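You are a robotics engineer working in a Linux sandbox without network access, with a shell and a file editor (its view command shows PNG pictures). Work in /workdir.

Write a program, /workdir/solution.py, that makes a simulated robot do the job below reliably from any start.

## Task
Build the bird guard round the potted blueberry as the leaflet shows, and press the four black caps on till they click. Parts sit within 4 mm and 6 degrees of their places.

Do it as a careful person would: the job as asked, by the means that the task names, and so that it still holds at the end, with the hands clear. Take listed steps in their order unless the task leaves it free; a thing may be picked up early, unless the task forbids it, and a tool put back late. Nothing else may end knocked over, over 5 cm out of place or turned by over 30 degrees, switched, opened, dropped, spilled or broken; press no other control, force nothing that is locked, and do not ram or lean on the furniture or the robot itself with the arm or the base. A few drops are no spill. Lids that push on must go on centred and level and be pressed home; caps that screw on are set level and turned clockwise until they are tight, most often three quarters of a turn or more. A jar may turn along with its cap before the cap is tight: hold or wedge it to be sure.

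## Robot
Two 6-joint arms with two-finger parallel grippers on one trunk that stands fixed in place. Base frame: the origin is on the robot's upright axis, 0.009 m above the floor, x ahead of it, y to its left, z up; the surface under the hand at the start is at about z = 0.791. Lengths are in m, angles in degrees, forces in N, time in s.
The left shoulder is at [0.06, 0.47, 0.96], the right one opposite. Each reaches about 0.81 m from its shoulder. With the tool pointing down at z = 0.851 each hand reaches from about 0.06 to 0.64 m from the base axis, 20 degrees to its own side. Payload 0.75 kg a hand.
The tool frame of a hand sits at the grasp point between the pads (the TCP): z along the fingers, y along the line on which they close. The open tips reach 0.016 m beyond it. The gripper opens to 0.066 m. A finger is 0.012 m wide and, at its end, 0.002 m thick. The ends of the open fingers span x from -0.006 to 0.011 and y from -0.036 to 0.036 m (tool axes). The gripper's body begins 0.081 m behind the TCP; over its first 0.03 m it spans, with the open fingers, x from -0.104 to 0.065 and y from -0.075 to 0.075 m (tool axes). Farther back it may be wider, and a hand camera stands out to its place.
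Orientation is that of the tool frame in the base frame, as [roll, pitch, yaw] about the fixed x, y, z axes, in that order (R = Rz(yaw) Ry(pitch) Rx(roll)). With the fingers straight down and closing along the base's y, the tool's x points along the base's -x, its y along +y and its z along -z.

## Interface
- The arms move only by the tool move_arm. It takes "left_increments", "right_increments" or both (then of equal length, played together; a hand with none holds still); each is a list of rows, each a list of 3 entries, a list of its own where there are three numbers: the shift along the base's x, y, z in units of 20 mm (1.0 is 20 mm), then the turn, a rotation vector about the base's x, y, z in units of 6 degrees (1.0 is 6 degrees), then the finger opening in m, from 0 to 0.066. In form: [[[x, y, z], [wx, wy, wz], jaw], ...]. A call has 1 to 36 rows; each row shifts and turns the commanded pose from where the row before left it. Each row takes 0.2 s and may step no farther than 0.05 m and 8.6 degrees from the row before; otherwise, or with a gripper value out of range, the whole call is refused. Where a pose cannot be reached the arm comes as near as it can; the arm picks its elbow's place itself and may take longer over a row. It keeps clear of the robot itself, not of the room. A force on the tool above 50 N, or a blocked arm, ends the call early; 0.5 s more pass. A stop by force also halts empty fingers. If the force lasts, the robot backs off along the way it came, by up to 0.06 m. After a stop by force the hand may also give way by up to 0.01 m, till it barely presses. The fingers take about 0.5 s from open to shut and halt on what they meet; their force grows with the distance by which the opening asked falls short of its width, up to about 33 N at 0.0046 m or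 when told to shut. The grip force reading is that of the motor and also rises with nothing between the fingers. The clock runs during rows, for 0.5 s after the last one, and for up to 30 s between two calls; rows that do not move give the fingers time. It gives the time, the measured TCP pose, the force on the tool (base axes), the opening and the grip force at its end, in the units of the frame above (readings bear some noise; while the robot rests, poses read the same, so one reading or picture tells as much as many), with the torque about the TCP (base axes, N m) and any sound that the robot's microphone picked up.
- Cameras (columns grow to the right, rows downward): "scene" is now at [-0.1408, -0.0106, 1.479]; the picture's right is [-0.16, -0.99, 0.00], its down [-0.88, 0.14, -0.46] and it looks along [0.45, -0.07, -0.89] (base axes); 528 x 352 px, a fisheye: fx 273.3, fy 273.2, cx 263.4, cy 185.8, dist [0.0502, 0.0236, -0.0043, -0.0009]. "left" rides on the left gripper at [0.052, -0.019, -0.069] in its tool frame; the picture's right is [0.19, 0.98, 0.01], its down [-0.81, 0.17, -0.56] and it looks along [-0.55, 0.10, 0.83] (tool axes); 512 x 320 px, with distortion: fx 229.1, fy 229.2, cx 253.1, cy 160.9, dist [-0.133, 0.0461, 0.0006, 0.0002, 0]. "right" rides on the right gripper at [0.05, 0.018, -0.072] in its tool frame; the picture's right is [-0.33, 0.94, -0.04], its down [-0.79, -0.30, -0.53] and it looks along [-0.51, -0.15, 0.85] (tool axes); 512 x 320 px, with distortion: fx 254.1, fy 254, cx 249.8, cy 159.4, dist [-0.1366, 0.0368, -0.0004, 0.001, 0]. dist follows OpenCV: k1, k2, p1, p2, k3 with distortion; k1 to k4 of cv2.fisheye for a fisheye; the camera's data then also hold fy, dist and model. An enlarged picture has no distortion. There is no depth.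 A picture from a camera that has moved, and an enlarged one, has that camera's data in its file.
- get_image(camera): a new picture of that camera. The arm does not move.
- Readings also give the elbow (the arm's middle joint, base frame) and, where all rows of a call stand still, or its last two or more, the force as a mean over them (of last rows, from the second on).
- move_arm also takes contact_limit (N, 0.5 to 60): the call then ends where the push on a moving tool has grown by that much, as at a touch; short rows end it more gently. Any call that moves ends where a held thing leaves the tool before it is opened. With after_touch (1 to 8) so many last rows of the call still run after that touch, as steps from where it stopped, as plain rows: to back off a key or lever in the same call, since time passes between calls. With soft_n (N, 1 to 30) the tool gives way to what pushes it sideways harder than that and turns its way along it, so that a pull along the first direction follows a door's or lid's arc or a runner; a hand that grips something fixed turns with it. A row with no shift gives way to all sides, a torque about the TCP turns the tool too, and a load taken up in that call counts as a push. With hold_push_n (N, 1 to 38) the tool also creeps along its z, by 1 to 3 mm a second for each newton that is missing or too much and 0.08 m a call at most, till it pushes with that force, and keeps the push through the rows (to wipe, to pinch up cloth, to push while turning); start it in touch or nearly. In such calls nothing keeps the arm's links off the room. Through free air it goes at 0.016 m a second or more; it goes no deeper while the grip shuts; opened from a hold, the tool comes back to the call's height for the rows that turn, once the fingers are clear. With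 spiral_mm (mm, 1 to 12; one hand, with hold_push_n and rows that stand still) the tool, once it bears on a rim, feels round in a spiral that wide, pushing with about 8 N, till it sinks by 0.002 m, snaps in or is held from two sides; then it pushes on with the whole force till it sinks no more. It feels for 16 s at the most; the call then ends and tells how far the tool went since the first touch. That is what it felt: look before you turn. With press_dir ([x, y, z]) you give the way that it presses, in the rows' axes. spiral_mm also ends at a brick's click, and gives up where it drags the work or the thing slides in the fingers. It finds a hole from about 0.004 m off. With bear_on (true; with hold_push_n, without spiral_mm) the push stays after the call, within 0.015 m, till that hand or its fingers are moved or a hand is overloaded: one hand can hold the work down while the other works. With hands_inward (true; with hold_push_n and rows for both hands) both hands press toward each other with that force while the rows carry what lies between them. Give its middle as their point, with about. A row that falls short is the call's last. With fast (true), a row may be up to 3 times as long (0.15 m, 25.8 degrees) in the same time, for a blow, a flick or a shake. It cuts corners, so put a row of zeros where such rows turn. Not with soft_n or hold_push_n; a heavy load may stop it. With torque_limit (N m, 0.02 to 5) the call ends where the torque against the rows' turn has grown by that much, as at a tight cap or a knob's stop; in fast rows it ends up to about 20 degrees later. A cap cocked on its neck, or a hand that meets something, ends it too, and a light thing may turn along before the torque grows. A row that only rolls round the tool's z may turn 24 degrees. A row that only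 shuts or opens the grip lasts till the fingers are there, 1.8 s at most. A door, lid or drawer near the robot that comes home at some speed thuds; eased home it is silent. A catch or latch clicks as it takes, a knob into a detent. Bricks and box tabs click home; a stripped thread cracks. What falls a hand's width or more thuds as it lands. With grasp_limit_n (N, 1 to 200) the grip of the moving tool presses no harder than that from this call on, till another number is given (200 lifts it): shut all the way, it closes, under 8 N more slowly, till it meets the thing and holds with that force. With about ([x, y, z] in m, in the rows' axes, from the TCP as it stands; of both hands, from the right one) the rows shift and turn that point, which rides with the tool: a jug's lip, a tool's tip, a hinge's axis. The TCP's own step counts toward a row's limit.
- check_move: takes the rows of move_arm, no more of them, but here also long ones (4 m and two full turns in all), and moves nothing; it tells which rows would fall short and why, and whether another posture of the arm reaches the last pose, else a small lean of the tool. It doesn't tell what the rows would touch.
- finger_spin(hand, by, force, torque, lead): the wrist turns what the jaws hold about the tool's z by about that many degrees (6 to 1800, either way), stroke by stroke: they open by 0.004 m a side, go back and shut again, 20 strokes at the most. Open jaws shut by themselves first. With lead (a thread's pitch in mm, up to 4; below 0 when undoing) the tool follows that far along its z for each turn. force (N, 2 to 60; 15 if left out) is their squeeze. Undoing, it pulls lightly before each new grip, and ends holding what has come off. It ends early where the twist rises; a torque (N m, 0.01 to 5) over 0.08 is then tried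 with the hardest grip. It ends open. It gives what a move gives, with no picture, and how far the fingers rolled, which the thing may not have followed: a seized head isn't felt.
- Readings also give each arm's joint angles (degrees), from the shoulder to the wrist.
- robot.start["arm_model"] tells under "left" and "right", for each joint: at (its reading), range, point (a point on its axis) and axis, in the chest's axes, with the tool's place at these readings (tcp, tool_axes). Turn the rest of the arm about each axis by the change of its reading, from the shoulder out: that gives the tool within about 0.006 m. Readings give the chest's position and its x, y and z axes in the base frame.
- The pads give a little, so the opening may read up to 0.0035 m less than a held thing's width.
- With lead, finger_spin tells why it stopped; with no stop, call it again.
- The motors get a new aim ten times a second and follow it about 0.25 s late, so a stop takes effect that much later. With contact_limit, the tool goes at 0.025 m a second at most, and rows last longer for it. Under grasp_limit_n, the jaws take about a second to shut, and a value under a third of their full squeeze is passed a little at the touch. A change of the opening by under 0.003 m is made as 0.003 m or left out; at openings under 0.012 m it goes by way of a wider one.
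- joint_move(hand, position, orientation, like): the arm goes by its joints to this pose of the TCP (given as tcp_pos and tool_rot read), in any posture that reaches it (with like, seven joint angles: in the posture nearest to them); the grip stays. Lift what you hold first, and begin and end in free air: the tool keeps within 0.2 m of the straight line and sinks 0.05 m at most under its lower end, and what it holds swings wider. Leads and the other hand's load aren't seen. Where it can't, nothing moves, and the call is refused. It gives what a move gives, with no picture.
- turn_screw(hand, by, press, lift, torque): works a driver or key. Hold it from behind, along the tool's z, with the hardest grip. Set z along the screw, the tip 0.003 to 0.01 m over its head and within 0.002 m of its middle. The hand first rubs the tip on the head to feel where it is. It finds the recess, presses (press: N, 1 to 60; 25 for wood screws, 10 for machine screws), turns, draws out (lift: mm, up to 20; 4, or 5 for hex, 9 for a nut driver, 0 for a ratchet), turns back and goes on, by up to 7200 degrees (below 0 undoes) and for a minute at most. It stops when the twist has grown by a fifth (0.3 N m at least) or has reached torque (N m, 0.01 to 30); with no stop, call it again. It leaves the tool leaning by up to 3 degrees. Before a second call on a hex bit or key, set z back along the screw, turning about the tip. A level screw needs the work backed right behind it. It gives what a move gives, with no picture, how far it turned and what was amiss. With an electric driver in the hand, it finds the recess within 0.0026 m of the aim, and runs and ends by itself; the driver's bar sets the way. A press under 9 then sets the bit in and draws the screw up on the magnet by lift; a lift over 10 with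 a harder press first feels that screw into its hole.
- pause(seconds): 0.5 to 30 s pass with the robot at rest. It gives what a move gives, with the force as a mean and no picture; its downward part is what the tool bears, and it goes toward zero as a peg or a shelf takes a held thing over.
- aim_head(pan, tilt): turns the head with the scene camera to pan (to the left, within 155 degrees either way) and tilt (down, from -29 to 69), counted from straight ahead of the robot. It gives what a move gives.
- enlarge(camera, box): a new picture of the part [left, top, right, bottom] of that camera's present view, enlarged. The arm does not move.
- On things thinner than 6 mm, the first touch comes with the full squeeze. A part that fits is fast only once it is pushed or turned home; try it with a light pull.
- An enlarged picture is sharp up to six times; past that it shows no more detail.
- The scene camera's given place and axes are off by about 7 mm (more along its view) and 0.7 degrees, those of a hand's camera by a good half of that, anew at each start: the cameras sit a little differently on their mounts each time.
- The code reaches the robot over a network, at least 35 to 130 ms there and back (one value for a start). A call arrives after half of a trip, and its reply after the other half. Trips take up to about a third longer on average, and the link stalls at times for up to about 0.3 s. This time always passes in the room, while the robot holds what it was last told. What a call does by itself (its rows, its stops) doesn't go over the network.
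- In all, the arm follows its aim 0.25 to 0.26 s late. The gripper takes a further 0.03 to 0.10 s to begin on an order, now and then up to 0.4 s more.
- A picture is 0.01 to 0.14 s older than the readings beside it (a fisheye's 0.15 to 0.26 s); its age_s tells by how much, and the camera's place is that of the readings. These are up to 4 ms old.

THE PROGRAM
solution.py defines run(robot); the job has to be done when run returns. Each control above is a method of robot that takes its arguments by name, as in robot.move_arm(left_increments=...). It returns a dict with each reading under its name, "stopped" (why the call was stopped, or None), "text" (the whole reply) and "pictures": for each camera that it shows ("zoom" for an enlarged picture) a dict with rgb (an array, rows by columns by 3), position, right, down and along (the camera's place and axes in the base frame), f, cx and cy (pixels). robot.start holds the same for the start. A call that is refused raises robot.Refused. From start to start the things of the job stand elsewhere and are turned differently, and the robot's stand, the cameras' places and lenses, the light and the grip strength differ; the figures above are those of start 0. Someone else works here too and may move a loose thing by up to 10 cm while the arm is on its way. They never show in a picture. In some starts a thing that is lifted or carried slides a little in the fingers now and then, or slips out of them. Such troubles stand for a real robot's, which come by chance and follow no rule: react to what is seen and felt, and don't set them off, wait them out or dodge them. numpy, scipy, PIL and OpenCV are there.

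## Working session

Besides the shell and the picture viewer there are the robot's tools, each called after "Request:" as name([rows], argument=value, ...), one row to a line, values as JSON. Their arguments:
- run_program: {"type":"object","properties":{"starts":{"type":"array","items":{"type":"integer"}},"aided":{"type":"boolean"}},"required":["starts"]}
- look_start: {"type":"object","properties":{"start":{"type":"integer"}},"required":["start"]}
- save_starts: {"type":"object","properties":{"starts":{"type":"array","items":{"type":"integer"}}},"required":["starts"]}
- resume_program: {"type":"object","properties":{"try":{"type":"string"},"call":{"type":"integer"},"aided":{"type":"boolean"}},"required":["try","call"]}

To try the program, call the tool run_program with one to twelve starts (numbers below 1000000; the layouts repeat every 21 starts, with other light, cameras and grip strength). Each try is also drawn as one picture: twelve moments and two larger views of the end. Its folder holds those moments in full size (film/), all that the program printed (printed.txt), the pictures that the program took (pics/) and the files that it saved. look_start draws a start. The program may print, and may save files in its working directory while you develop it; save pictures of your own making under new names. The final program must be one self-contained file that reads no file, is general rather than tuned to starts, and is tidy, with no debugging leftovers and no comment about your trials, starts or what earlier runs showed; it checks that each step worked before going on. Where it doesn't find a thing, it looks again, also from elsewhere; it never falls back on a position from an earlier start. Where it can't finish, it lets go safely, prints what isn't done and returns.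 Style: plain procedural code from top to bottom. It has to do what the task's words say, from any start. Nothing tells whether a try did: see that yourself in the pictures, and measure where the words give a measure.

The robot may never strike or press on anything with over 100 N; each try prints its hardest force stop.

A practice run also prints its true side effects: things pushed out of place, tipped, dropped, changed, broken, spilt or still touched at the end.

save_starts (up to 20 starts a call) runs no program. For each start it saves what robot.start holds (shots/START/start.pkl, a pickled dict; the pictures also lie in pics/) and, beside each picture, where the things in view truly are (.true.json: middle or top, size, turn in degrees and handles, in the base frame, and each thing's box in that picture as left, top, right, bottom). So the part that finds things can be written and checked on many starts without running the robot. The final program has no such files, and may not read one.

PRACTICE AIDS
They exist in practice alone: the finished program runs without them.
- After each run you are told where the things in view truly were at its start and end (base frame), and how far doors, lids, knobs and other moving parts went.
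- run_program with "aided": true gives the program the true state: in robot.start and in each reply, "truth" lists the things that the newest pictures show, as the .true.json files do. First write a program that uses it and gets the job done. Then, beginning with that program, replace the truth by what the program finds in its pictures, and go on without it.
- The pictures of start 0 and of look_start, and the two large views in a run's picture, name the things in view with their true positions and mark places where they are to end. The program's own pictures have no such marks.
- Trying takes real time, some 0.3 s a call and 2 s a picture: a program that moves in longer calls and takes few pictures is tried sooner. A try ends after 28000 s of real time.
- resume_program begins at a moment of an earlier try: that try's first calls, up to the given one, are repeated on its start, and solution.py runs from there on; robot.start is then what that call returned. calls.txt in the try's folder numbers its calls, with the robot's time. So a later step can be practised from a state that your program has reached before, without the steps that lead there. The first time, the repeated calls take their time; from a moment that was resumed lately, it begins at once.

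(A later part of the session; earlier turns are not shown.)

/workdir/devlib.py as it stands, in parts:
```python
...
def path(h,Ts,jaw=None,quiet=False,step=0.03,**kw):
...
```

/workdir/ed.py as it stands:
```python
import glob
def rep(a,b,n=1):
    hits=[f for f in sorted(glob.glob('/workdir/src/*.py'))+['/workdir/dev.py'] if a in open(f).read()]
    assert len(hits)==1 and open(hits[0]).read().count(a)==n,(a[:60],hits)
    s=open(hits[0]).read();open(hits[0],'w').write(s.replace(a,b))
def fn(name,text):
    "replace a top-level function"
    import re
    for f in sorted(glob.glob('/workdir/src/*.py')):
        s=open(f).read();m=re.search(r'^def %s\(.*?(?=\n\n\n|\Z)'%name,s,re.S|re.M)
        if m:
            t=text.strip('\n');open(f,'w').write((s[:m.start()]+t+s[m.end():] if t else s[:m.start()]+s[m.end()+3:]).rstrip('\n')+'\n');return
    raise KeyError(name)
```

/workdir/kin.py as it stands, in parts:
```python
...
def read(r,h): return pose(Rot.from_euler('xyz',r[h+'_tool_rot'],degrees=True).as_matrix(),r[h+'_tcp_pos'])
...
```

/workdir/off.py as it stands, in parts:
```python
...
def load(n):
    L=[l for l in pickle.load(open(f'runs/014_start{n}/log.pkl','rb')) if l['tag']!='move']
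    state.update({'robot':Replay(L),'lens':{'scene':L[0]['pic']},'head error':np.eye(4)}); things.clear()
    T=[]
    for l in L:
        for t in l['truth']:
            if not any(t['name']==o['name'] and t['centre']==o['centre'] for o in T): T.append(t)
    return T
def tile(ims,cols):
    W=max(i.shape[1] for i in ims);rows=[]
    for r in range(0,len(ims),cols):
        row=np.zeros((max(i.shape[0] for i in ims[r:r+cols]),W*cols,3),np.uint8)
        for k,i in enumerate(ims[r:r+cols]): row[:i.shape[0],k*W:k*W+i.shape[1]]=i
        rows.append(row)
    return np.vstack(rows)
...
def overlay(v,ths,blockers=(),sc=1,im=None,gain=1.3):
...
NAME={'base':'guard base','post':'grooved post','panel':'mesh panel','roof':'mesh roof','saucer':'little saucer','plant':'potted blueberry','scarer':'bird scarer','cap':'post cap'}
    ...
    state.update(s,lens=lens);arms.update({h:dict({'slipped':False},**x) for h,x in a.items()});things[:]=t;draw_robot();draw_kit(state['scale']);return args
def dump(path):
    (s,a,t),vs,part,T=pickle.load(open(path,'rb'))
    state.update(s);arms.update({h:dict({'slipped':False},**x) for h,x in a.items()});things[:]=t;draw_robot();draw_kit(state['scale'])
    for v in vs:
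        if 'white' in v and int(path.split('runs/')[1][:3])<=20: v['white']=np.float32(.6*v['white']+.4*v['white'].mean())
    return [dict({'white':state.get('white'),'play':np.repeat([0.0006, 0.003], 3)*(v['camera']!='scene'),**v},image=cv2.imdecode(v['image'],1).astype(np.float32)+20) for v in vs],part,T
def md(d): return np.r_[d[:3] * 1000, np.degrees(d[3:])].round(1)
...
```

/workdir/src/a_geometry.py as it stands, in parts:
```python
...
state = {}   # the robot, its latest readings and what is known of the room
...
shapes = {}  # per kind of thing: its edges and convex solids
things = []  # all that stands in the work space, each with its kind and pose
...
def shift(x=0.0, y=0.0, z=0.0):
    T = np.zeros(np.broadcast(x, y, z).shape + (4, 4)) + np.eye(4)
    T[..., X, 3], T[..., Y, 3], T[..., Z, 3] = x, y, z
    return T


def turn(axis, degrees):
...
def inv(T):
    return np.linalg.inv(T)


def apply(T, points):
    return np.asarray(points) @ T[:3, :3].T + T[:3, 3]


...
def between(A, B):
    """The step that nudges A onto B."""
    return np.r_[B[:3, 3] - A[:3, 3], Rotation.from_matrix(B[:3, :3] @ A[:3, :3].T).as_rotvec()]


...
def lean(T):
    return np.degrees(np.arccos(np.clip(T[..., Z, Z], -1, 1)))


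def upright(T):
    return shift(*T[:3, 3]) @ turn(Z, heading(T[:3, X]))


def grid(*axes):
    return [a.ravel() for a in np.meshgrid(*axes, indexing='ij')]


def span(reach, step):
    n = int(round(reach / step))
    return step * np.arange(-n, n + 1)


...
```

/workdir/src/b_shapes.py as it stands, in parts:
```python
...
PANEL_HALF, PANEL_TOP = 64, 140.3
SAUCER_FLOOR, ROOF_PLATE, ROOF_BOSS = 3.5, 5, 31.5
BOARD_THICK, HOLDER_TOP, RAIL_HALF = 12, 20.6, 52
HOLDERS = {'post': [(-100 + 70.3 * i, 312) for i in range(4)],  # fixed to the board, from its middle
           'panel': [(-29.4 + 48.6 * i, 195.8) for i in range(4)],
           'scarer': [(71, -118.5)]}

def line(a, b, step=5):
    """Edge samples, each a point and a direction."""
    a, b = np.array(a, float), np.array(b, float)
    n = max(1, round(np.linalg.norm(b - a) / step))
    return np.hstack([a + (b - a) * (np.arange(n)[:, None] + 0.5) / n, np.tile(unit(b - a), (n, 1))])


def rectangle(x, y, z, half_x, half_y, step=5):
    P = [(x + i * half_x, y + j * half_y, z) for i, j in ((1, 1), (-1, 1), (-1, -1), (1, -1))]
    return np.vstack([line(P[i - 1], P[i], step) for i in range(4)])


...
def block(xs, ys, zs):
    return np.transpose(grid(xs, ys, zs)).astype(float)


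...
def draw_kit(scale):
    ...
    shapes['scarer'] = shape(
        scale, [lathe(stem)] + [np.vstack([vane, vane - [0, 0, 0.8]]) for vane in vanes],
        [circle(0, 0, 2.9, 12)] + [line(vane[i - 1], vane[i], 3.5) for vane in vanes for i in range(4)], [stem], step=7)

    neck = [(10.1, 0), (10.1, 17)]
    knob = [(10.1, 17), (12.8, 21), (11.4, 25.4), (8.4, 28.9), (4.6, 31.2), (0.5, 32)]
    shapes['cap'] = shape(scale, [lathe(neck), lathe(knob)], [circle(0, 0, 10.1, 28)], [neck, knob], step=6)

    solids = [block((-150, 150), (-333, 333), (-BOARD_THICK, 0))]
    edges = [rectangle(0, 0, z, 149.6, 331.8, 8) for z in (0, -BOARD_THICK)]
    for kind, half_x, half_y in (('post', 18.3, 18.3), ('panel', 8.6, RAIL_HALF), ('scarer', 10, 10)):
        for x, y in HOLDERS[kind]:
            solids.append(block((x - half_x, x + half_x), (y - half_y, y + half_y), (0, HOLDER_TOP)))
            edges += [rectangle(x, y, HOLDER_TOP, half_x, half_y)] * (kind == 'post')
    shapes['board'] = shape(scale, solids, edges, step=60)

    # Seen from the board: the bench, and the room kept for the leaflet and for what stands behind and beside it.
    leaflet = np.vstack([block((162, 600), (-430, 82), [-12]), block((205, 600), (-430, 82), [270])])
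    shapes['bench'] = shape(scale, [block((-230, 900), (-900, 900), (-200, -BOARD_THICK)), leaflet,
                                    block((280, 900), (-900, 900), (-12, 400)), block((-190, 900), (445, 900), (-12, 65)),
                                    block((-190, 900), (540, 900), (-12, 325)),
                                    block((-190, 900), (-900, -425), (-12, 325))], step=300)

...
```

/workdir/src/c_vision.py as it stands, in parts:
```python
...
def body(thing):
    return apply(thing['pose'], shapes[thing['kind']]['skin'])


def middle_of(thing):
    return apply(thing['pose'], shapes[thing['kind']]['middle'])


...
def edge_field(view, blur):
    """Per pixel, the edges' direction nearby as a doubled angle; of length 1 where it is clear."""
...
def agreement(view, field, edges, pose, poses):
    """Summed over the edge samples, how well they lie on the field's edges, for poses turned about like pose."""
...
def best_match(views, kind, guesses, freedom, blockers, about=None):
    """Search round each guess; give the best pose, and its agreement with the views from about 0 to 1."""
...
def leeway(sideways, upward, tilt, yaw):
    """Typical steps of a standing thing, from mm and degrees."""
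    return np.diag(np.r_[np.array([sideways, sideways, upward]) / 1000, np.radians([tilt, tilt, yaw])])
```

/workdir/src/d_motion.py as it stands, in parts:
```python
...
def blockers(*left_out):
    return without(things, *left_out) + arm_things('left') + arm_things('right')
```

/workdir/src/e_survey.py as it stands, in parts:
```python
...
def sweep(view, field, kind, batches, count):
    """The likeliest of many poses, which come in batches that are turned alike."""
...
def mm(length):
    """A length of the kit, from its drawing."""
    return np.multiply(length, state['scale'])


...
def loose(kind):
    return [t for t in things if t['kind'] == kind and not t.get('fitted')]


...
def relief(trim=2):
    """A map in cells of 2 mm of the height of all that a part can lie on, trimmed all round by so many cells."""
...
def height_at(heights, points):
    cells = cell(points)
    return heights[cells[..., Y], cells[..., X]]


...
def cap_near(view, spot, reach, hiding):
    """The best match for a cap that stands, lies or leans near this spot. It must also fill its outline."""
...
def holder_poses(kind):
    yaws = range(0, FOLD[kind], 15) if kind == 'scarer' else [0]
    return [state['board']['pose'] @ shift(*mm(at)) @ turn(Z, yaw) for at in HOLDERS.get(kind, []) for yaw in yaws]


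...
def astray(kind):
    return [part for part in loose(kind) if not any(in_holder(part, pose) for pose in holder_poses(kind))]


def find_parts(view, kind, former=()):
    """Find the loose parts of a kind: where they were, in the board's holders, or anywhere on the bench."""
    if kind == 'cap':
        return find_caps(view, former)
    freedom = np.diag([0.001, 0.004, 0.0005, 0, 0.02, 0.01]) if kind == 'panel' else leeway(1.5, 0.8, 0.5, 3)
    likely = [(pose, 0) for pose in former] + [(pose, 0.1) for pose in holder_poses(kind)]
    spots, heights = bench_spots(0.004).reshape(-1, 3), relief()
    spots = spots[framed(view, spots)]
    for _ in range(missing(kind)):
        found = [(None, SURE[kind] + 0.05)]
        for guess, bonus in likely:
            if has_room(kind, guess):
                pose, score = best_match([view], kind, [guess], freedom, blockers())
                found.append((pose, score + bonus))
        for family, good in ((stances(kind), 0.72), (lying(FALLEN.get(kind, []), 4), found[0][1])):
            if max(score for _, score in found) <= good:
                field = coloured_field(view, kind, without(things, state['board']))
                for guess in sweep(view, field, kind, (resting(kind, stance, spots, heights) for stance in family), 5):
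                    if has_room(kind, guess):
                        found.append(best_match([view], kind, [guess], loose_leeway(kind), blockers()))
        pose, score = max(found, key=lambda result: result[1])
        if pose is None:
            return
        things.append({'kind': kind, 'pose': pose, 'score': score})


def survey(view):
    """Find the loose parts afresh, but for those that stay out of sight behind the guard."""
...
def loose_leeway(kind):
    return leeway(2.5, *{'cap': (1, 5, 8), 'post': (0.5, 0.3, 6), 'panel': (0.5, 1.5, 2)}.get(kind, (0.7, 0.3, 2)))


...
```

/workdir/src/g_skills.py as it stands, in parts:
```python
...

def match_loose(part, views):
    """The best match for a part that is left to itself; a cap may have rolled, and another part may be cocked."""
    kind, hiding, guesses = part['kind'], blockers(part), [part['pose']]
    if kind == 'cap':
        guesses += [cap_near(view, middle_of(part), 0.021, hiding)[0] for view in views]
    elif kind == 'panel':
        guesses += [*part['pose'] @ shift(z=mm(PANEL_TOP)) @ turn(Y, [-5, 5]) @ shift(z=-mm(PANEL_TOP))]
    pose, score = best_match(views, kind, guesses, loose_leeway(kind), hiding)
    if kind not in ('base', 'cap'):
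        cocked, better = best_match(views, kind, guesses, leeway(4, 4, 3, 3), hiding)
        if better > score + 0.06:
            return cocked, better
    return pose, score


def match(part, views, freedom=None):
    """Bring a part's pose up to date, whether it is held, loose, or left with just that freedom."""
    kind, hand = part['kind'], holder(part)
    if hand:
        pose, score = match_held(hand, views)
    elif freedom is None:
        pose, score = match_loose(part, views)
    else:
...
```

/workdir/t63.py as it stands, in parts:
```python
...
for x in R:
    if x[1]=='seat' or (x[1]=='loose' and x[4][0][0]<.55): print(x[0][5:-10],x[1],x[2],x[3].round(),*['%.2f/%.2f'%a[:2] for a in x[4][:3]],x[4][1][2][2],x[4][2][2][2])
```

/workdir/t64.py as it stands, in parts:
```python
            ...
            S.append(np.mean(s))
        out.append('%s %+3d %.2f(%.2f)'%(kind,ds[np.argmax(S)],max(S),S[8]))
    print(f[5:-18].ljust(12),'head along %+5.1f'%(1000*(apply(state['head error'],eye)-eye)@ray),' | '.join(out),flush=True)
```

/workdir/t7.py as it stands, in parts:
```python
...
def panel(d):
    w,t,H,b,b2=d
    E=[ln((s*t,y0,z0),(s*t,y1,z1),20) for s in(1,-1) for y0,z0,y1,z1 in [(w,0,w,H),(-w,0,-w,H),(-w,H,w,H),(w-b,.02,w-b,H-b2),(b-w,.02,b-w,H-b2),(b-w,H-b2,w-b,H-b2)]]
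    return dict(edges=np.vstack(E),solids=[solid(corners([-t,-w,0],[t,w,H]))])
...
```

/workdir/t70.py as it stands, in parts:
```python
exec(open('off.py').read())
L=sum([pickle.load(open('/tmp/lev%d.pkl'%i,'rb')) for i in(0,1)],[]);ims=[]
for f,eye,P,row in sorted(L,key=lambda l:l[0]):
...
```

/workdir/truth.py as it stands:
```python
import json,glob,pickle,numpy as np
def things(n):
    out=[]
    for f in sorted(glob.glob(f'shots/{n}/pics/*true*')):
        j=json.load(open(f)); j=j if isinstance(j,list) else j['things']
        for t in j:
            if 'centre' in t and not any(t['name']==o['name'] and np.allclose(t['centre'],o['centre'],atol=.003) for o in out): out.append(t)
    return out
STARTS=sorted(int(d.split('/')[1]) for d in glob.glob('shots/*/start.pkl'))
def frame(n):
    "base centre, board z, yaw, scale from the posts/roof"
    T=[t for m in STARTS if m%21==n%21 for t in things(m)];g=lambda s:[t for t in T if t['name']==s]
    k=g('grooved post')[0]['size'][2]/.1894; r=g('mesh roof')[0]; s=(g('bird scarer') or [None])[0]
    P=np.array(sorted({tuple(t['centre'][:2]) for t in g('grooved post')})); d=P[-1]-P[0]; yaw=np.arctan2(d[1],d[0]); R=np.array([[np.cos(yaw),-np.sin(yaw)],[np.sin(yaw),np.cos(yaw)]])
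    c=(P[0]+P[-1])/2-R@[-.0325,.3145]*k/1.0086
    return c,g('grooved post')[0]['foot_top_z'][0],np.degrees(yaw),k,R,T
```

View /workdir/v/a.jpg

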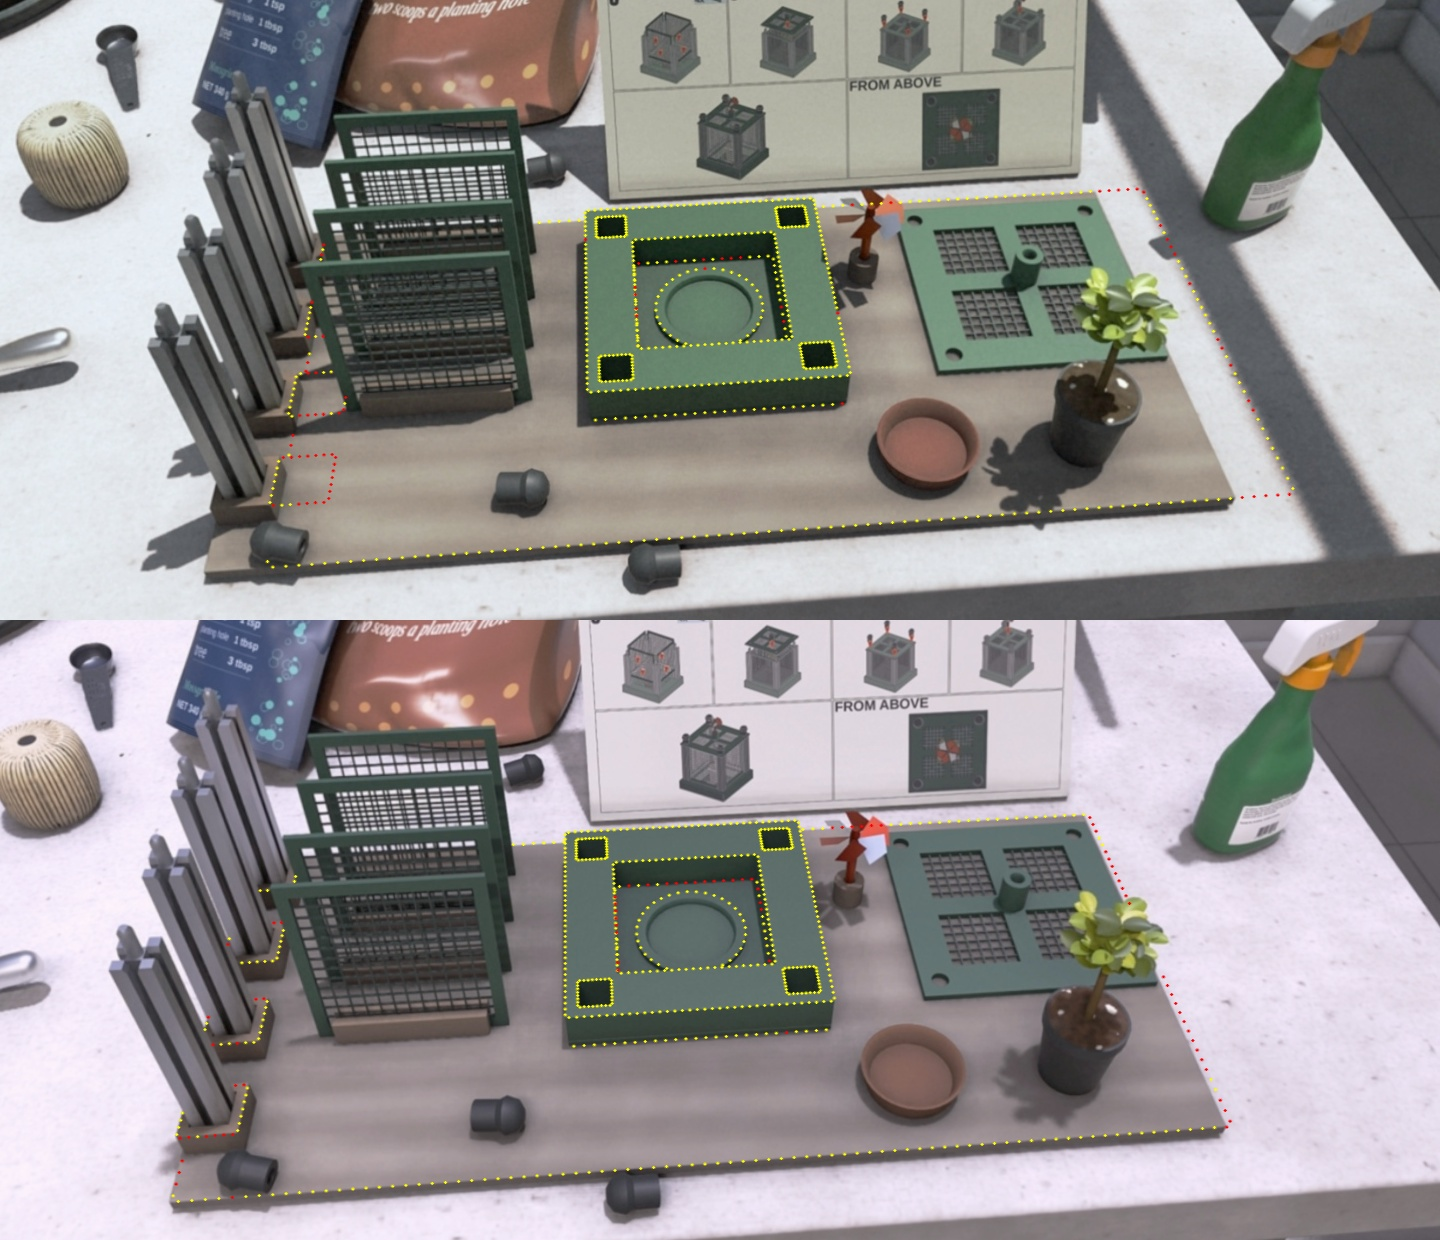

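```bash
cd /workdir && cat > t71.py <<'EOF'
"mean edge agreement of test segments against offset, over all surveys"
exec(open('off.py').read())
L=sum([pickle.load(open('/tmp/lev%d.pkl'%i,'rb')) for i in(0,1)],[])
S={'near top':((-149.6,-300,0),(-149.6,300,0),0),'near low z':((-149.6,-300,-12),(-149.6,300,-12),2),'far':((149.6,-330,0),(149.6,130,0),0),'right':((-140,-331,0),(140,-331,0),1),'left':((-148,331,0),(-122,331,0),1)}
for i in range(4):
    x=-100+70.3*i
    S['ph%d near foot'%i]=((x-18.3,295,0),(x-18.3,320,0),0);S['ph%d near top'%i]=((x-18.3,295,20.6),(x-18.3,320,20.6),0)
    S['ph%d in foot'%i]=((x-16,291.1,0),(x+16,291.1,0),1);S['ph%d in top'%i]=((x-16,291.1,20.6),(x+16,291.1,20.6),1)
S['ph0 out top']=((-118,327.7,20.6),(-108,327.7,20.6),1)
S['rail near foot']=((-38,150,0),(-38,240,0),0);S['rail near top']=((-38,150,20.6),(-38,240,20.6),0)
S['rail l']=((-38,246,2),(-38,246,18),1);S['rail r']=((-38,142,2),(-38,142,18),1)
off=np.arange(-7,7.1,.25);A={k:0 for k in S};R={k:[] for k in HOLDERS}
for f,eye,P,row in sorted(L,key=lambda l:l[0]):
    (v,),_,T=dump(f);M=eye@inv(v['eye']);v['eye']=eye;P=things[0]['pose']@shift(-mm(37.5));state['board']['pose']=P
    for k,(a,b,ax) in S.items():
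        e=line(a,b,1.5);e[:,:3]*=state['scale'];A[k]=A[k]+agreement(v,edge_field(v,1),e,P,P@shift(*(np.eye(3)[ax]*mm(off)[:,None]).T))/len(e)/len(L)
    for t in things[2:]:
        p=(M@t['pose']);r=p[:3,3]-eye[:3,3];t['pose']=shift(*r*(P[2,3]-p[2,3])/r[2])@upright(p)
    for k in R:
        c=[(inv(P)@best_match([v],k,[t['pose']],leeway(2,0,0,2),blockers(t))[0])[:2,3]/state['scale'] for t in things if t['kind']==k]
        if len(c)==len(HOLDERS[k]): R[k].append(sorted(map(list,c)))
for k,a in A.items():
    pk=[i for i in range(1,len(a)-1) if a[i]>a[i-1] and a[i]>=a[i+1] and a[i]>.2];print(k,*['%.2f(%.2f)'%(S[k][0][S[k][2]]+off[i],a[i]) for i in pk])
for k in R: print(k,np.median(R[k],0).ravel(),np.subtract(*np.percentile(R[k],[84,16],0)).ravel()/2)
EOF
python3 t71.py
```

```text
near top -149.85(0.95)
near low z -12.75(0.94)
far 149.10(0.47)
right -330.50(0.67)
left 331.00(0.74)
ph0 near foot -117.05(0.86)
ph0 near top -117.55(0.87) -111.55(0.82)
ph0 in foot 291.35(0.91) 297.60(0.30)
ph0 in top 291.10(0.93) 296.85(0.58)
ph1 near foot -47.00(0.75)
ph1 near top -47.25(0.72) -41.25(0.64)
ph1 in foot 291.35(0.87)
ph1 in top 290.85(0.86) 297.10(0.52)
ph2 near foot 23.30(0.68)
ph2 near top 23.05(0.62) 28.55(0.55)
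ph2 in foot 291.85(0.65)
ph2 in top 286.60(0.36) 291.35(0.66) 297.10(0.46)
ph3 near foot
ph3 near top 93.60(0.42) 98.10(0.39)
ph3 in foot
ph3 in top 291.35(0.32) 296.85(0.35)
ph0 out top 328.45(0.66)
rail near foot -38.50(0.86)
rail near top -38.75(0.87) -32.50(0.91)
rail l 244.75(0.50)
rail r 143.25(0.56)
post [-98.2  309.74 -28.17 309.84  41.94 309.83 111.85 309.8 ] [0.46 0.38 0.49 0.32 0.42 0.3  0.56 0.37]
panel [-27.46 194.22  19.33 193.94  70.09 193.88 116.16 194.21] [4.1  0.57 4.14 0.44 3.46 0.72 4.08 0.3 ]
scarer [  69.73 -121.05] [0.16 0.21]
```

```bash
cd /workdir && python3 - <<'EOF'
from ed import *
rep('''BOARD_THICK, HOLDER_TOP, RAIL_HALF = 12, 20.6, 52
HOLDERS = {'post': [(-100 + 70.3 * i, 312) for i in range(4)],  # fixed to the board, from its middle
           'panel': [(-29.4 + 48.6 * i, 195.8) for i in range(4)],
           'scarer': [(71, -118.5)]}''','''BOARD_THICK, HOLDER_TOP, RAIL_HALF = 12, 20.2, 51
HOLDERS = {'post': [(-98.2 + 70 * i, 309.8) for i in range(4)],  # fixed to the board, from its middle
           'panel': [(-29.4 + 48.6 * i, 194) for i in range(4)],
           'scarer': [(69.7, -121)]}''')
rep('''    solids = [block((-150, 150), (-333, 333), (-BOARD_THICK, 0))]
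    edges = [rectangle(0, 0, z, 149.6, 331.8, 8) for z in (0, -BOARD_THICK)]
    for kind, half_x, half_y in (('post', 18.3, 18.3), ('panel', 8.6, RAIL_HALF), ('scarer', 10, 10)):
        for x, y in HOLDERS[kind]:
            solids.append(block((x - half_x, x + half_x), (y - half_y, y + half_y), (0, HOLDER_TOP)))
            edges += [rectangle(x, y, HOLDER_TOP, half_x, half_y)] * (kind == 'post')
''','''    solids = [block((-149.8, 149.8), (-330.7, 330.7), (-BOARD_THICK, 0))]
    edges = [rectangle(0, 0, z, 149.8, 330.7, 10) for z in (0, -BOARD_THICK)]
    for kind, half_x, half_y in (('post', 18.7, 18.7), ('panel', 9, RAIL_HALF), ('scarer', 10, 10)):
        for x, y in HOLDERS[kind]:
            solids.append(block((x - half_x, x + half_x), (y - half_y, y + half_y), (0, HOLDER_TOP)))
            edges += [rectangle(x, y, z, half_x, half_y, 3) for z in (0, HOLDER_TOP)] * (kind == 'post')
''')
EOF
cat > t72.py <<'EOF'
exec(open('off.py').read())
L=sum([pickle.load(open('/tmp/lev%d.pkl'%i,'rb')) for i in(0,1)],[])
for f,eye,P,row in sorted(L,key=lambda l:l[0])[int(sys.argv[1])::2]:
    (v,),_,T=dump(f);v['eye']=eye;base=things[0];P=base['pose']@shift(-mm(37.5))
    spots = shift(*base['pose'][:3, 3]) @ shift(*grid(span(0.13, 0.004), span(0.13, 0.004)))
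    g = sweep(v, edge_field(v, 3), 'board', (spots @ turn(Z, a) for a in span(16, 1)), 6)
    R=[best_match([v],'board',[x],leeway(3,0,0,.5),[base]) for x in g];ok=[np.linalg.norm((p-P)[:3,3])<.002 for p,s in R]
    p,s=max(R,key=lambda r:r[1]);print(f[5:-18],''.join('01'[int(o)] for o in ok),'%.2f/%.2f'%(s,max([r[1] for r,o in zip(R,ok) if not o]+[0])),md(between(P,p))[[0,1,5]])
EOF
(python3 t72.py 0 > /tmp/a0 2>&1 & python3 t72.py 1 > /tmp/a1 2>&1; wait); paste /tmp/a0 /tmp/a1
```

```text
020_start0 110110 0.63/0.50 [-0.5  0.1 -0.1]	020_start1 111101 0.51/0.32 [-0.8 -0.2 -0. ]
020_start13 111010 0.52/0.32 [-0.9 -0.2 -0.2]	020_start14 111000 0.55/0.47 [-1.2  0.6 -0. ]
020_start18 111100 0.53/0.47 [-0.3 -0.  -0.1]	020_start2 111000 0.59/0.47 [-0.3  0.5 -0. ]
020_start31 111000 0.57/0.44 [-0.5 -0.2 -0.1]	020_start4 111000 0.57/0.46 [ 0.1 -0.3 -0.1]
020_start6 110001 0.53/0.41 [-0.8 -0.1 -0.1]	020_start7 111000 0.56/0.45 [ 0. -0. -0.]
021_start22 100101 0.48/0.38 [ 0.1  0.2 -0. ]	021_start24 111100 0.59/0.34 [-0.2  0.2 -0.1]
021_start30 111001 0.52/0.32 [ 0.3  0.2 -0. ]	021_start32 111101 0.58/0.32 [ 0.   0.2 -0.1]
021_start34 101101 0.56/0.41 [-0.  -0.1 -0. ]	021_start35 111111 0.56/0.00 [-0.   0.7 -0. ]
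021_start37 111001 0.50/0.38 [ 0.1  0.8 -0. ]	021_start40 111011 0.56/0.33 [0.3 0.1 0. ]
021_start41 111000 0.55/0.36 [ 0.1  0.8 -0.1]	021_start46 111110 0.60/0.34 [-0.   0.  -0.1]
021_start49 111011 0.57/0.39 [ 0.1  0.1 -0.1]	023_start21 111001 0.62/0.35 [-0.1  0.4  0. ]
023_start41 111100 0.55/0.32 [ 0.1  0.8 -0.1]	023_start46 111011 0.60/0.41 [-0.4 -0.1 -0.1]
024_start42 111010 0.62/0.46 [-0.1  0.4  0. ]	024_start43 111110 0.55/0.33 [-0.1 -0.   0. ]
024_start44 111000 0.58/0.46 [-1.2  0.9 -0. ]	024_start54 111010 0.54/0.38 [ 0.3  0.4 -0. ]
024_start55 110100 0.55/0.39 [ 0.1  0.6 -0. ]	024_start56 111011 0.58/0.42 [-0.7  0.8 -0. ]
024_start57 111111 0.65/0.00 [ 0.2  0.6 -0. ]	024_start61 111100 0.55/0.41 [ 0.2  0.2 -0. ]
024_start67 111100 0.57/0.33 [ 0.3 -0.1  0. ]	024_start70 111101 0.54/0.37 [ 0.1  0.1 -0. ]
```

```bash
cd /workdir && python3 - <<'EOF'
exec(open('off.py').read())
L=sum([pickle.load(open('/tmp/lev%d.pkl'%i,'rb')) for i in(0,1)],[]);D={}
for f,eye,P,row in L:
    (v,),_,T=dump(f);D[f.split('/')[1]]=(eye@inv(v['eye']),things[0]['pose']@shift(-mm(37.5)))
pickle.dump(D,open('lev.pkl','wb'))
s=open('off.py').read()
s=s.replace("    for v in vs:\n        if 'white'","""    M,P=LEV.get(path.split('runs/')[1].split('/')[0],(np.eye(4),state['board']['pose']));state['board']['pose']=P
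    for v in vs:
        if v['camera']=='scene': v['eye']=M@v['eye']
        if 'white'""").replace("def dump(path):","LEV=pickle.load(open('/workdir/lev.pkl','rb'))\ndef dump(path):")
open('off.py','w').write(s)
EOF
python3 - <<'EOF'
import sys; sys.path.insert(0,'/workdir')
from ed import *
fn('loose_leeway','''def match_standing(views, kind, guess, hiding):
    """The best match for a part that stands or lies by itself about there. A panel may rock on its foot."""
    if kind == 'panel':
        freedom = np.diag([0.001, 0.003, 0.0004, 0.002, 0.04, 0.015]) @ np.kron(np.eye(2), guess[:3, :3].T)
        return best_match(views, kind, [guess], freedom, hiding, guess[:3, 3])
    freedom = leeway(2.5, *{'cap': (1, 5, 8), 'post': (0.5, 0.3, 6)}.get(kind, (0.7, 0.3, 2)))
    return best_match(views, kind, [guess], freedom, hiding)
''')
rep('''    freedom = np.diag([0.001, 0.004, 0.0005, 0, 0.02, 0.01]) if kind == 'panel' else leeway(1.5, 0.8, 0.5, 3)
''','')
rep("pose, score = best_match([view], kind, [guess], freedom, blockers())\n                found","pose, score = match_standing([view], kind, guess, blockers())\n                found")
rep("best_match([view], kind, [guess], loose_leeway(kind), blockers())","match_standing([view], kind, guess, blockers())")
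fn('match_loose','''def match_loose(part, views):
    """The best match for a part that is left to itself.

    A cap may have rolled, a panel's foot may stand beside its holder, and anything else may be cocked."""
    kind, hiding = part['kind'], blockers(part)
    pose, score = match_standing(views, kind, part['pose'], hiding)
    others = []
    if kind == 'cap':
        others = [cap_near(view, middle_of(part), 0.021, hiding)[0] for view in views]
    elif kind == 'panel':
        others = pose @ shift(z=mm(PANEL_TOP)) @ turn(Y, [-5, 5]) @ shift(z=-mm(PANEL_TOP))
    for other, better in (match_standing(views, kind, guess, hiding) for guess in others):
        if better > score + 0.03 * (kind == 'panel'):
            pose, score = other, better
    if kind not in ('base', 'cap'):
        cocked, better = best_match(views, kind, [part['pose']], leeway(4, 4, 3, 3), hiding)
        points = body(dict(part, pose=cocked))
        floor = np.minimum(height_at(relief(), points), state['board height'])
        if better > score + 0.06 and np.all(points[:, Z] > floor - 0.003):
            return cocked, better
    return pose, score
''')
EOF
grep -n loose_leeway src/*.py
cat > t73.py <<'EOF'
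"loose panels"
exec(open('off.py').read())
for f in sorted(glob.glob('runs/02[34]*/o/*panel.pkl'))[int(sys.argv[1])::2]:
    (s,a,t),vs,part,T=pickle.load(open(f,'rb'))
    if not vs or any(x['held'] is part for x in a.values()) or np.linalg.norm((part['pose']-t[0]['pose'])[:2,3])<.09: continue
    vs,part,T=dump(f);P=state['board']['pose']
    top=apply(part['pose'],[0,0,.14]);h=min(holder_poses('panel'),key=lambda p:np.linalg.norm(p[:2,3]-top[:2]));part['pose']=h@shift(y=(inv(h)@part['pose'])[1,3]);H=blockers(part)
    p0,s0=match_standing(vs,'panel',part['pose'],H)
    o=max((match_standing(vs,'panel',g,H) for g in p0@shift(z=mm(PANEL_TOP))@turn(Y,[-5,5])@shift(z=-mm(PANEL_TOP))),key=lambda r:r[1])
    c=best_match(vs,'panel',[part['pose']],leeway(4,4,3,3),H)
    U=[u for u in T if u['name']==NAME['panel']]
    if not U: continue
    m=apply(p0,shapes['panel']['middle']);u=min(U,key=lambda u:np.linalg.norm(m-u['centre']));w=lambda p:md(between(np.eye(4),inv(h)@p))
    print(f[5:-10].replace('_start','/'),''.join(v['camera'][0] for v in vs).ljust(3),'%.2f'%s0,w(p0)[[0,4]],'true',u['tilt'],(1000*(m-u['centre'])).round().astype(int),'| %+.2f'%(o[1]-s0),w(o[0])[[0,4]],'| %+.2f'%(c[1]-s0),w(c[0])[2] if c[1]>s0+.03 else '',flush=True)
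EOF
(python3 t73.py 0 > /tmp/a0 2>&1 & python3 t73.py 1 > /tmp/a1 2>&1; wait); sort /tmp/a0 /tmp/a1 | tr -s ' ' | sed 's/\[ /[/g'
```

```text
023/21/o/0071 slr 0.76 [0.1 -1.4] true 1 [0 1 1] | -0.12 [12.1 -6.1] | -0.00 
023/21/o/0075 slr 0.37 [-0.6 -0.4] true 3 [16 3 2] | +0.01 [10.5 -9.8] | +0.09 -1.7
023/41/o/0071 slr 0.74 [0.1 -1.2] true 1 [7 -2 0] | -0.13 [12.3 -6.3] | -0.00 
023/41/o/0075 slr 0.61 [-1.3 -1.2] true 4 [14 -2 -1] | +0.10 [-14.4 4.2] | +0.01 
023/46/o/0071 slr 0.72 [-0.3 -1.5] true 1 [2 5 1] | -0.12 [11.5 -6.2] | +0.00 
024/42/o/0072 slr 0.73 [-0. 1.9] true 2 [0 1 1] | -0.09 [12.1 -3. ] | +0.00 
024/42/o/0076 slr 0.39 [-0.9 0.5] true 3 [18 2 1] | +0.03 [10.2 -3.9] | +0.10 -1.7
024/42/o/0301 slr 0.79 [0.3 2.1] true 2 [1 1 1] | -0.08 [12.5 -2.8] | -0.08 
024/42/o/0331 sl 0.81 [0.1 2.3] true 2 [1 0 1] | -0.01 [12.2 -2.5] | +0.02 
024/42/o/0369 sl 0.85 [-0.2 2.4] true 3 [1 0 1] | -0.06 [12.4 -2.7] | +0.00 
024/42/o/0408 sl 0.80 [0.1 -0.3] true 0 [1 0 1] | -0.10 [12. -5.1] | +0.00 
024/43/o/0069 slr 0.66 [-0. 2.] true 2 [1 1 -1] | -0.08 [12.6 -2.8] | +0.00 
024/43/o/0272 sl 0.79 [0. 2.2] true 2 [2 1 -1] | -0.04 [12.5 -2.6] | +0.00 
024/43/o/0303 slr 0.81 [-0.1 2.1] true 2 [1 1 -1] | -0.07 [12.5 -2.8] | +0.00 
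024/43/o/0344 sl 0.78 [-0.2 -0. ] true 0 [1 1 -1] | -0.03 [12.2 -4.8] | -0.00 
024/43/o/0378 slr 0.79 [-0.1 2.6] true 3 [1 1 -1] | -0.11 [12.2 -2.2] | -0.00 
024/44/o/0071 slr 0.69 [-0. 2.1] true 2 [7 2 1] | -0.08 [12.5 -2.9] | +0.02 
024/44/o/0290 sr 0.73 [0.2 2.4] true 2 [7 2 1] | -0.01 [12.4 -2.5] | +0.00 
024/44/o/0329 sr 0.75 [-0.1 2.6] true 3 [7 1 1] | -0.12 [11. -1.8] | -0.00 
024/44/o/0358 sl 0.79 [0.2 2.5] true 3 [7 2 1] | -0.13 [13.1 -2.8] | -0.00 
024/44/o/0460 sl 0.84 [0. 2.8] true 3 [7 2 1] | -0.13 [12.7 -2.3] | +0.00 
024/54/o/0069 slr 0.76 [-0.4 -1.2] true 1 [-2 -4 1] | -0.15 [12.3 -6.1] | +0.00 
024/54/o/0282 slr 0.64 [-0.4 -1.3] true 1 [-2 -4 2] | -0.05 [12.5 -6.3] | +0.00 
024/54/o/0316 slr 0.72 [0. -1.4] true 1 [-2 -4 1] | -0.12 [12.8 -6.4] | +0.07 -1.5
024/54/o/0358 sl 0.76 [0.3 -1.5] true 1 [-2 -3 2] | -0.07 [12.7 -6.3] | +0.04 -1.3
024/54/o/0386 sl 0.80 [0.4 -1.6] true 1 [-1 -4 1] | -0.09 [13.2 -6.5] | +0.04 -1.6
024/55/o/0070 slr 0.70 [-0.2 -1.4] true 1 [2 -5 0] | -0.10 [11.7 -6.4] | +0.00 
024/55/o/0280 slr 0.70 [-0. -1.4] true 1 [2 -5 0] | -0.09 [11.7 -6.2] | +0.00 
024/55/o/0324 slr 0.76 [-0.1 -1.4] true 1 [2 -5 0] | -0.15 [-12.1 3.7] | -0.00 
024/55/o/0363 sl 0.76 [0.3 2.2] true 2 [2 -4 0] | -0.11 [11.7 -2.6] | +0.00 
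024/55/o/0397 slr 0.82 [0.2 -1.5] true 1 [2 -5 0] | -0.08 [12. -6.4] | +0.00 
024/56/o/0072 slr 0.77 [0.3 2.1] true 2 [4 0 2] | -0.08 [-11.3 7. ] | +0.00 
024/56/o/0297 slr 0.71 [0.3 2.4] true 2 [3 0 2] | -0.04 [12.7 -2.5] | -0.01 
024/56/o/0336 slr 0.77 [0.3 2.4] true 3 [4 0 2] | -0.09 [12.5 -2.3] | +0.00 
024/56/o/0379 sl 0.84 [-0. 2.5] true 3 [3 -1 2] | -0.11 [12.2 -2.3] | +0.01 
024/56/o/0412 slr 0.85 [0.3 2.7] true 3 [4 0 2] | -0.09 [12.6 -2.1] | -0.00 
024/57/o/0070 slr 0.73 [-0.1 1.9] true 2 [1 3 -1] | -0.08 [12.4 -3. ] | -0.00 
024/57/o/0280 slr 0.68 [0.1 1.9] true 2 [1 2 -1] | -0.12 [12.7 -3. ] | -0.00 
024/57/o/0313 sr 0.76 [-0. -1.3] true 1 [1 2 -1] | -0.12 [12.3 -6.2] | +0.00 
024/57/o/0348 sl 0.79 [0.2 2. ] true 2 [1 3 -1] | -0.02 [12.5 -2.8] | +0.00 
024/57/o/0382 sl 0.38 [-0. -0.1] true 2 [49 6 -1] | -0.03 [-12.7 4.8] | +0.01 
024/57/o/0392 sl 0.37 [0.1 -0.6] true 2 [49 6 -1] | -0.03 [-12.6 4.3] | +0.01 
024/57/o/0402 sl 0.38 [0. 0.] true 2 [49 6 -1] | -0.04 [-12.7 4.9] | +0.01 
024/57/o/0412 sl 0.38 [-0. 0.] true 2 [49 6 -1] | -0.03 [-12.7 5. ] | +0.01 
024/57/o/0422 sl 0.37 [0. 0.] true 2 [49 6 -1] | -0.02 [-12.7 4.8] | +0.01 
024/57/o/0432 sl 0.37 [0.1 -0. ] true 2 [49 6 -1] | -0.02 [-12.5 6.2] | +0.02 
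024/57/o/0442 sl 0.37 [-0. 0.] true 2 [49 6 -1] | -0.02 [-12.7 4.9] | +0.03 
024/57/o/0452 sl 0.37 [0.1 -0.7] true 2 [48 6 -1] | -0.03 [-12.6 4.3] | +0.00 
024/61/o/0070 slr 0.65 [-0.2 2.1] true 2 [-1 0 0] | -0.12 [11.3 -2.3] | -0.00 
024/61/o/0276 sl 0.61 [0.1 2.3] true 2 [-1 0 0] | -0.10 [12.5 -2.3] | -0.08 
024/61/o/0304 slr 0.64 [0. 0.] true 0 [-1 0 0] | -0.06 [12.5 -4.9] | +0.00 
024/61/o/0308 slr 0.68 [0.7 -0.2] true 0 [-1 0 0] | -0.11 [13.2 -5.2] | -0.02 
024/61/o/0312 slr 0.65 [0. 0.] true 0 [-1 0 0] | -0.07 [12.5 -4.9] | +0.02 
024/61/o/0350 sl 0.60 [0.1 2.3] true 2 [0 -1 0] | -0.06 [12.4 -2.5] | +0.00 
024/61/o/0379 slr 0.72 [-0.1 2.8] true 3 [0 -1 0] | -0.19 [12.2 -2. ] | -0.00 
024/67/o/0071 slr 0.68 [0.1 1.7] true 2 [2 4 0] | -0.06 [12.5 -3.2] | +0.01 
024/67/o/0294 slr 0.67 [0.1 2.1] true 4 [4 4 0] | -0.05 [-12. 7.2] | -0.03 
024/67/o/0298 slr 0.66 [-0. 2.2] true 4 [4 4 0] | -0.03 [12.2 -2.6] | +0.02 
024/67/o/0319 sl 0.73 [-0.1 1.6] true 4 [4 5 0] | -0.10 [12. -3.3] | +0.04 -0.6
024/67/o/0322 sl 0.78 [-0.2 1.7] true 4 [4 5 0] | -0.10 [11.9 -3.2] | +0.03 -0.8
024/67/o/0355 sl 0.70 [-0.2 1.7] true 4 [4 4 0] | -0.10 [11.5 -2.9] | +0.03 -0.4
024/67/o/0358 sl 0.70 [-0.8 2. ] true 4 [3 4 0] | -0.05 [10.1 -2.3] | +0.01 
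024/67/o/0361 sl 0.68 [-0.3 1.8] true 4 [4 4 0] | -0.06 [11.3 -2.8] | +0.03 2.7
024/67/o/0364 sl 0.70 [-0.4 1.9] true 4 [4 4 0] | -0.09 [12. -3.2] | +0.01 
024/67/o/0367 sl 0.68 [-0.3 1.8] true 4 [4 4 0] | -0.05 [11.4 -2.8] | +0.03 
024/67/o/0407 sl 0.75 [-0.8 -3.8] true 3 [3 4 0] | -0.17 [11.4 -8.8] | +0.02 
024/67/o/0456 sl 0.77 [-0.9 -4.8] true 4 [3 4 0] | -0.15 [-12. -0.4] | -0.00 
024/67/o/0459 sl 0.77 [-1. -4.7] true 4 [3 4 0] | -0.14 [-11.9 -0.4] | -0.00 
024/70/o/0070 slr 0.73 [-0.1 -0. ] true 0 [3 -2 -1] | -0.15 [12.6 -5. ] | -0.00 
```

```bash
cd /workdir && cat > t74.py <<'EOF'
"survey + inspect"
exec(open('off.py').read())
if sys.argv[1]=='0':
  ims=[]
  for n in('0298','0364'):
    vs,part,T=dump('runs/024_start67/o/%s_panel.pkl'%n)
    top=apply(part['pose'],[0,0,.14]);h=min(holder_poses('panel'),key=lambda p:np.linalg.norm(p[:2,3]-top[:2]));part['pose']=h
    match(part,vs);ims+=[overlay(v,[part],blockers(),1.3*440/max(v['image'].shape)) for v in vs[:2]];print([u for u in T if u['name']==NAME['panel']][:4])
  cv2.imwrite('v/a.jpg',tile(ims,2))
for d in sorted(glob.glob('runs/02[34]_start*'))[int(sys.argv[1])::2]:
    (v,),_,T=dump(sorted(glob.glob(d+'/o/*survey.pkl'))[0]);del things[2:];t0=time.time();survey(v);W=list(things);t1=time.time()-t0
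    print(d[5:],*['%s%d'%(t['kind'][:2],100*t['score'])+('' if any(u['name']==NAME[t['kind']] and np.linalg.norm(middle_of(t)-u['centre'])<.014 for u in T) else '*') for t in W[2:]],'%.0fs'%t1)
    vs,_,T=dump(sorted(glob.glob(d+'/o/*panel.pkl'))[0]);things[:]=W;state['board']=W[1];out=[]
    for p in sorted(loose('panel'),key=lambda p:p['pose'][0,3]):
        with suppress(Setback): match(p,vs)
        m=middle_of(p);u=min([u for u in T if u['name']==NAME['panel']],key=lambda u:np.linalg.norm(m-u['centre']));out.append('%s %.1f/%d%s'%((1000*(m-u['centre'])).round().astype(int),lean(p['pose']),u['tilt'],'L'*int(p['lost'])))
    print('    ',*out,len(astray('panel')),flush=True)
EOF
(python3 t74.py 0 > /tmp/a0 2>&1 & python3 t74.py 1 > /tmp/a1 2>&1; wait); cat /tmp/a0 /tmp/a1
```

```text
[{'name': 'mesh panel', 'centre': [0.608, 0.224, 0.886], 'size': [0.13, 0.004, 0.142], 'yaw': -89.0, 'tilt': 4, 'foot_top_z': [0.815, 0.957]}, {'name': 'mesh panel', 'centre': [0.558, 0.223, 0.886], 'size': [0.13, 0.004, 0.142], 'yaw': -89.0, 'tilt': 4, 'foot_top_z': [0.815, 0.957]}, {'name': 'mesh panel', 'centre': [0.509, 0.223, 0.886], 'size': [0.13, 0.004, 0.142], 'yaw': -89.0, 'tilt': 4, 'foot_top_z': [0.815, 0.957]}, {'name': 'mesh panel', 'centre': [0.456, 0.222, 0.886], 'size': [0.13, 0.004, 0.142], 'yaw': -90.0, 'tilt': 0, 'foot_top_z': [0.815, 0.957]}]
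[{'name': 'mesh panel', 'centre': [0.568, 0.051, 0.918], 'size': [0.13, 0.004, 0.142], 'yaw': -83.0, 'tilt': 0, 'foot_top_z': [0.847, 0.989]}, {'name': 'mesh panel', 'centre': [0.549, 0.252, 0.886], 'size': [0.13, 0.004, 0.142], 'yaw': -89.0, 'tilt': 4, 'foot_top_z': [0.815, 0.957]}, {'name': 'mesh panel', 'centre': [0.508, 0.223, 0.886], 'size': [0.13, 0.004, 0.142], 'yaw': -89.0, 'tilt': 4, 'foot_top_z': [0.815, 0.957]}, {'name': 'mesh panel', 'centre': [0.452, 0.222, 0.886], 'size': [0.13, 0.004, 0.142], 'yaw': -89.0, 'tilt': 3, 'foot_top_z': [0.815, 0.957]}]
023_start21 sa86 pl81 ro65 po82 po80 po78 po62 pa80 pa79 pa76 pa78 sc79 ca95 ca87 ca86 ca77 41s
     [1 0 1] 3.0/3 [0 0 1] 1.4/1 [0 0 1] 1.4/1 [0 1 1] 1.4/1 1
023_start46 sa92 pl84 ro72 po85 po84 po80 po74 pa82 pa78 pa76 pa75 sc80 ca91 ca66 24s
     [2 4 1] 1.9/1 [2 4 1] 1.4/1 [2 4 1] 1.5/1 [2 5 1] 1.5/1 0
024_start43 sa90 pl81 ro71 po90 po89 po79 po76 pa92 pa85 pa90 pa91 sc78 ca95 ca91 ca90 ca84 28s
     [ 1  1 -1] 1.9/2 [ 1  0 -1] 0.1/0 [ 1  1 -1] 1.8/2 [ 1  1 -1] 2.0/2 0
024_start54 sa88 pl76 ro69 po90 po89 po79 po79 pa91 pa86 pa87 pa94 sc78 ca80 ca78 ca75 22s
     [-2 -3  2] 1.4/1 [-1 -4  2] 1.4/1 [-2 -4  2] 1.4/1 [-2 -4  1] 1.2/1 0
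024_start56 sa92 pl77 ro70 po87 po85 po82 po82 pa90 pa88 pa91 pa90 sc76 ca84 ca82 ca81 21s
     [ 3 -1  2] 2.0/2 [3 0 2] 2.1/2 [ 3 -2  2] 2.2/2 [4 0 2] 2.1/2 0
024_start61 sa78 pl80 ro66 po85 po82 po78 po69 pa75 pa69 pa67 pa69 sc74 ca90 ca89 31s
     [-1 -1  0] 2.3/2 [-1 -1  0] 2.0/2 [-1  0  0] 0.2/0 [-1  0  0] 2.2/2 0
024_start70 sa87 pl72 ro75 po88 po77 po76 po71 pa88 pa84 pa76 pa79 sc77 ca85 ca73 12s
     [ 3 -1 -1] 0.1/0 [ 2 -2 -1] 0.0/0 [ 2 -2 -1] 0.1/0 [ 3 -2 -1] 0.0/0 0
023_start41 sa85 pl78 ro67 po85 po83 po78 po77 pa76 pa79* pa86 pa83 sc78 ca98 ca91 ca87 21s
     [ 7 -2  0] 1.2/1 [ 7 -2 -1] 4.3/4 [ 7 -4 -1] 1.3/1 [ 7 -2  0] 1.2/1 1
024_start42 sa86 pl79 ro70 po85 po83 po82 po75 pa80 pa81 pa86 pa83 sc79 ca94 ca90 ca89 ca78 29s
     [1 0 1] 3.0/3 [0 0 1] 2.0/2 [ 0 -1  1] 2.0/2 [0 1 1] 1.9/2 1
024_start44 sa89 pl69 ro67 po83 po82 po81 po82 pa92 pa91 pa92 pa98 sc78 ca89 ca87 ca82 ca80 24s
     [6 1 1] 2.2/2 [6 2 1] 2.2/2 [7 2 1] 2.1/2 [7 2 1] 2.1/2 0
024_start55 sa91 pl78 ro70 po86 po86 po79 po73 pa88 pa81 pa80 pa84 sc79 ca92 ca88 ca77 ca68 23s
     [ 2 -4  0] 1.8/2 [ 2 -5  0] 1.4/1 [ 2 -5  0] 1.5/1 [ 2 -5  0] 1.4/1 0
024_start57 sa84 pl82 ro67 po86 po80 po77 po74 pa89 pa83 pa88 pa93 sc78 ca94 ca92 ca92 25s
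     [ 1  2 -1] 1.4/1 [ 1  2 -1] 1.8/2 [ 1  2 -1] 1.9/2 [ 1  3 -1] 1.9/2 0
024_start67 sa90 pl83 ro70 po90 po87 po79 po77 pa85 pa83 pa76 pa80 sc76 ca61 27s
     [2 3 0] 1.4/1 [2 4 0] 1.9/2 [2 4 0] 1.8/2 [2 4 0] 1.7/2 0
```

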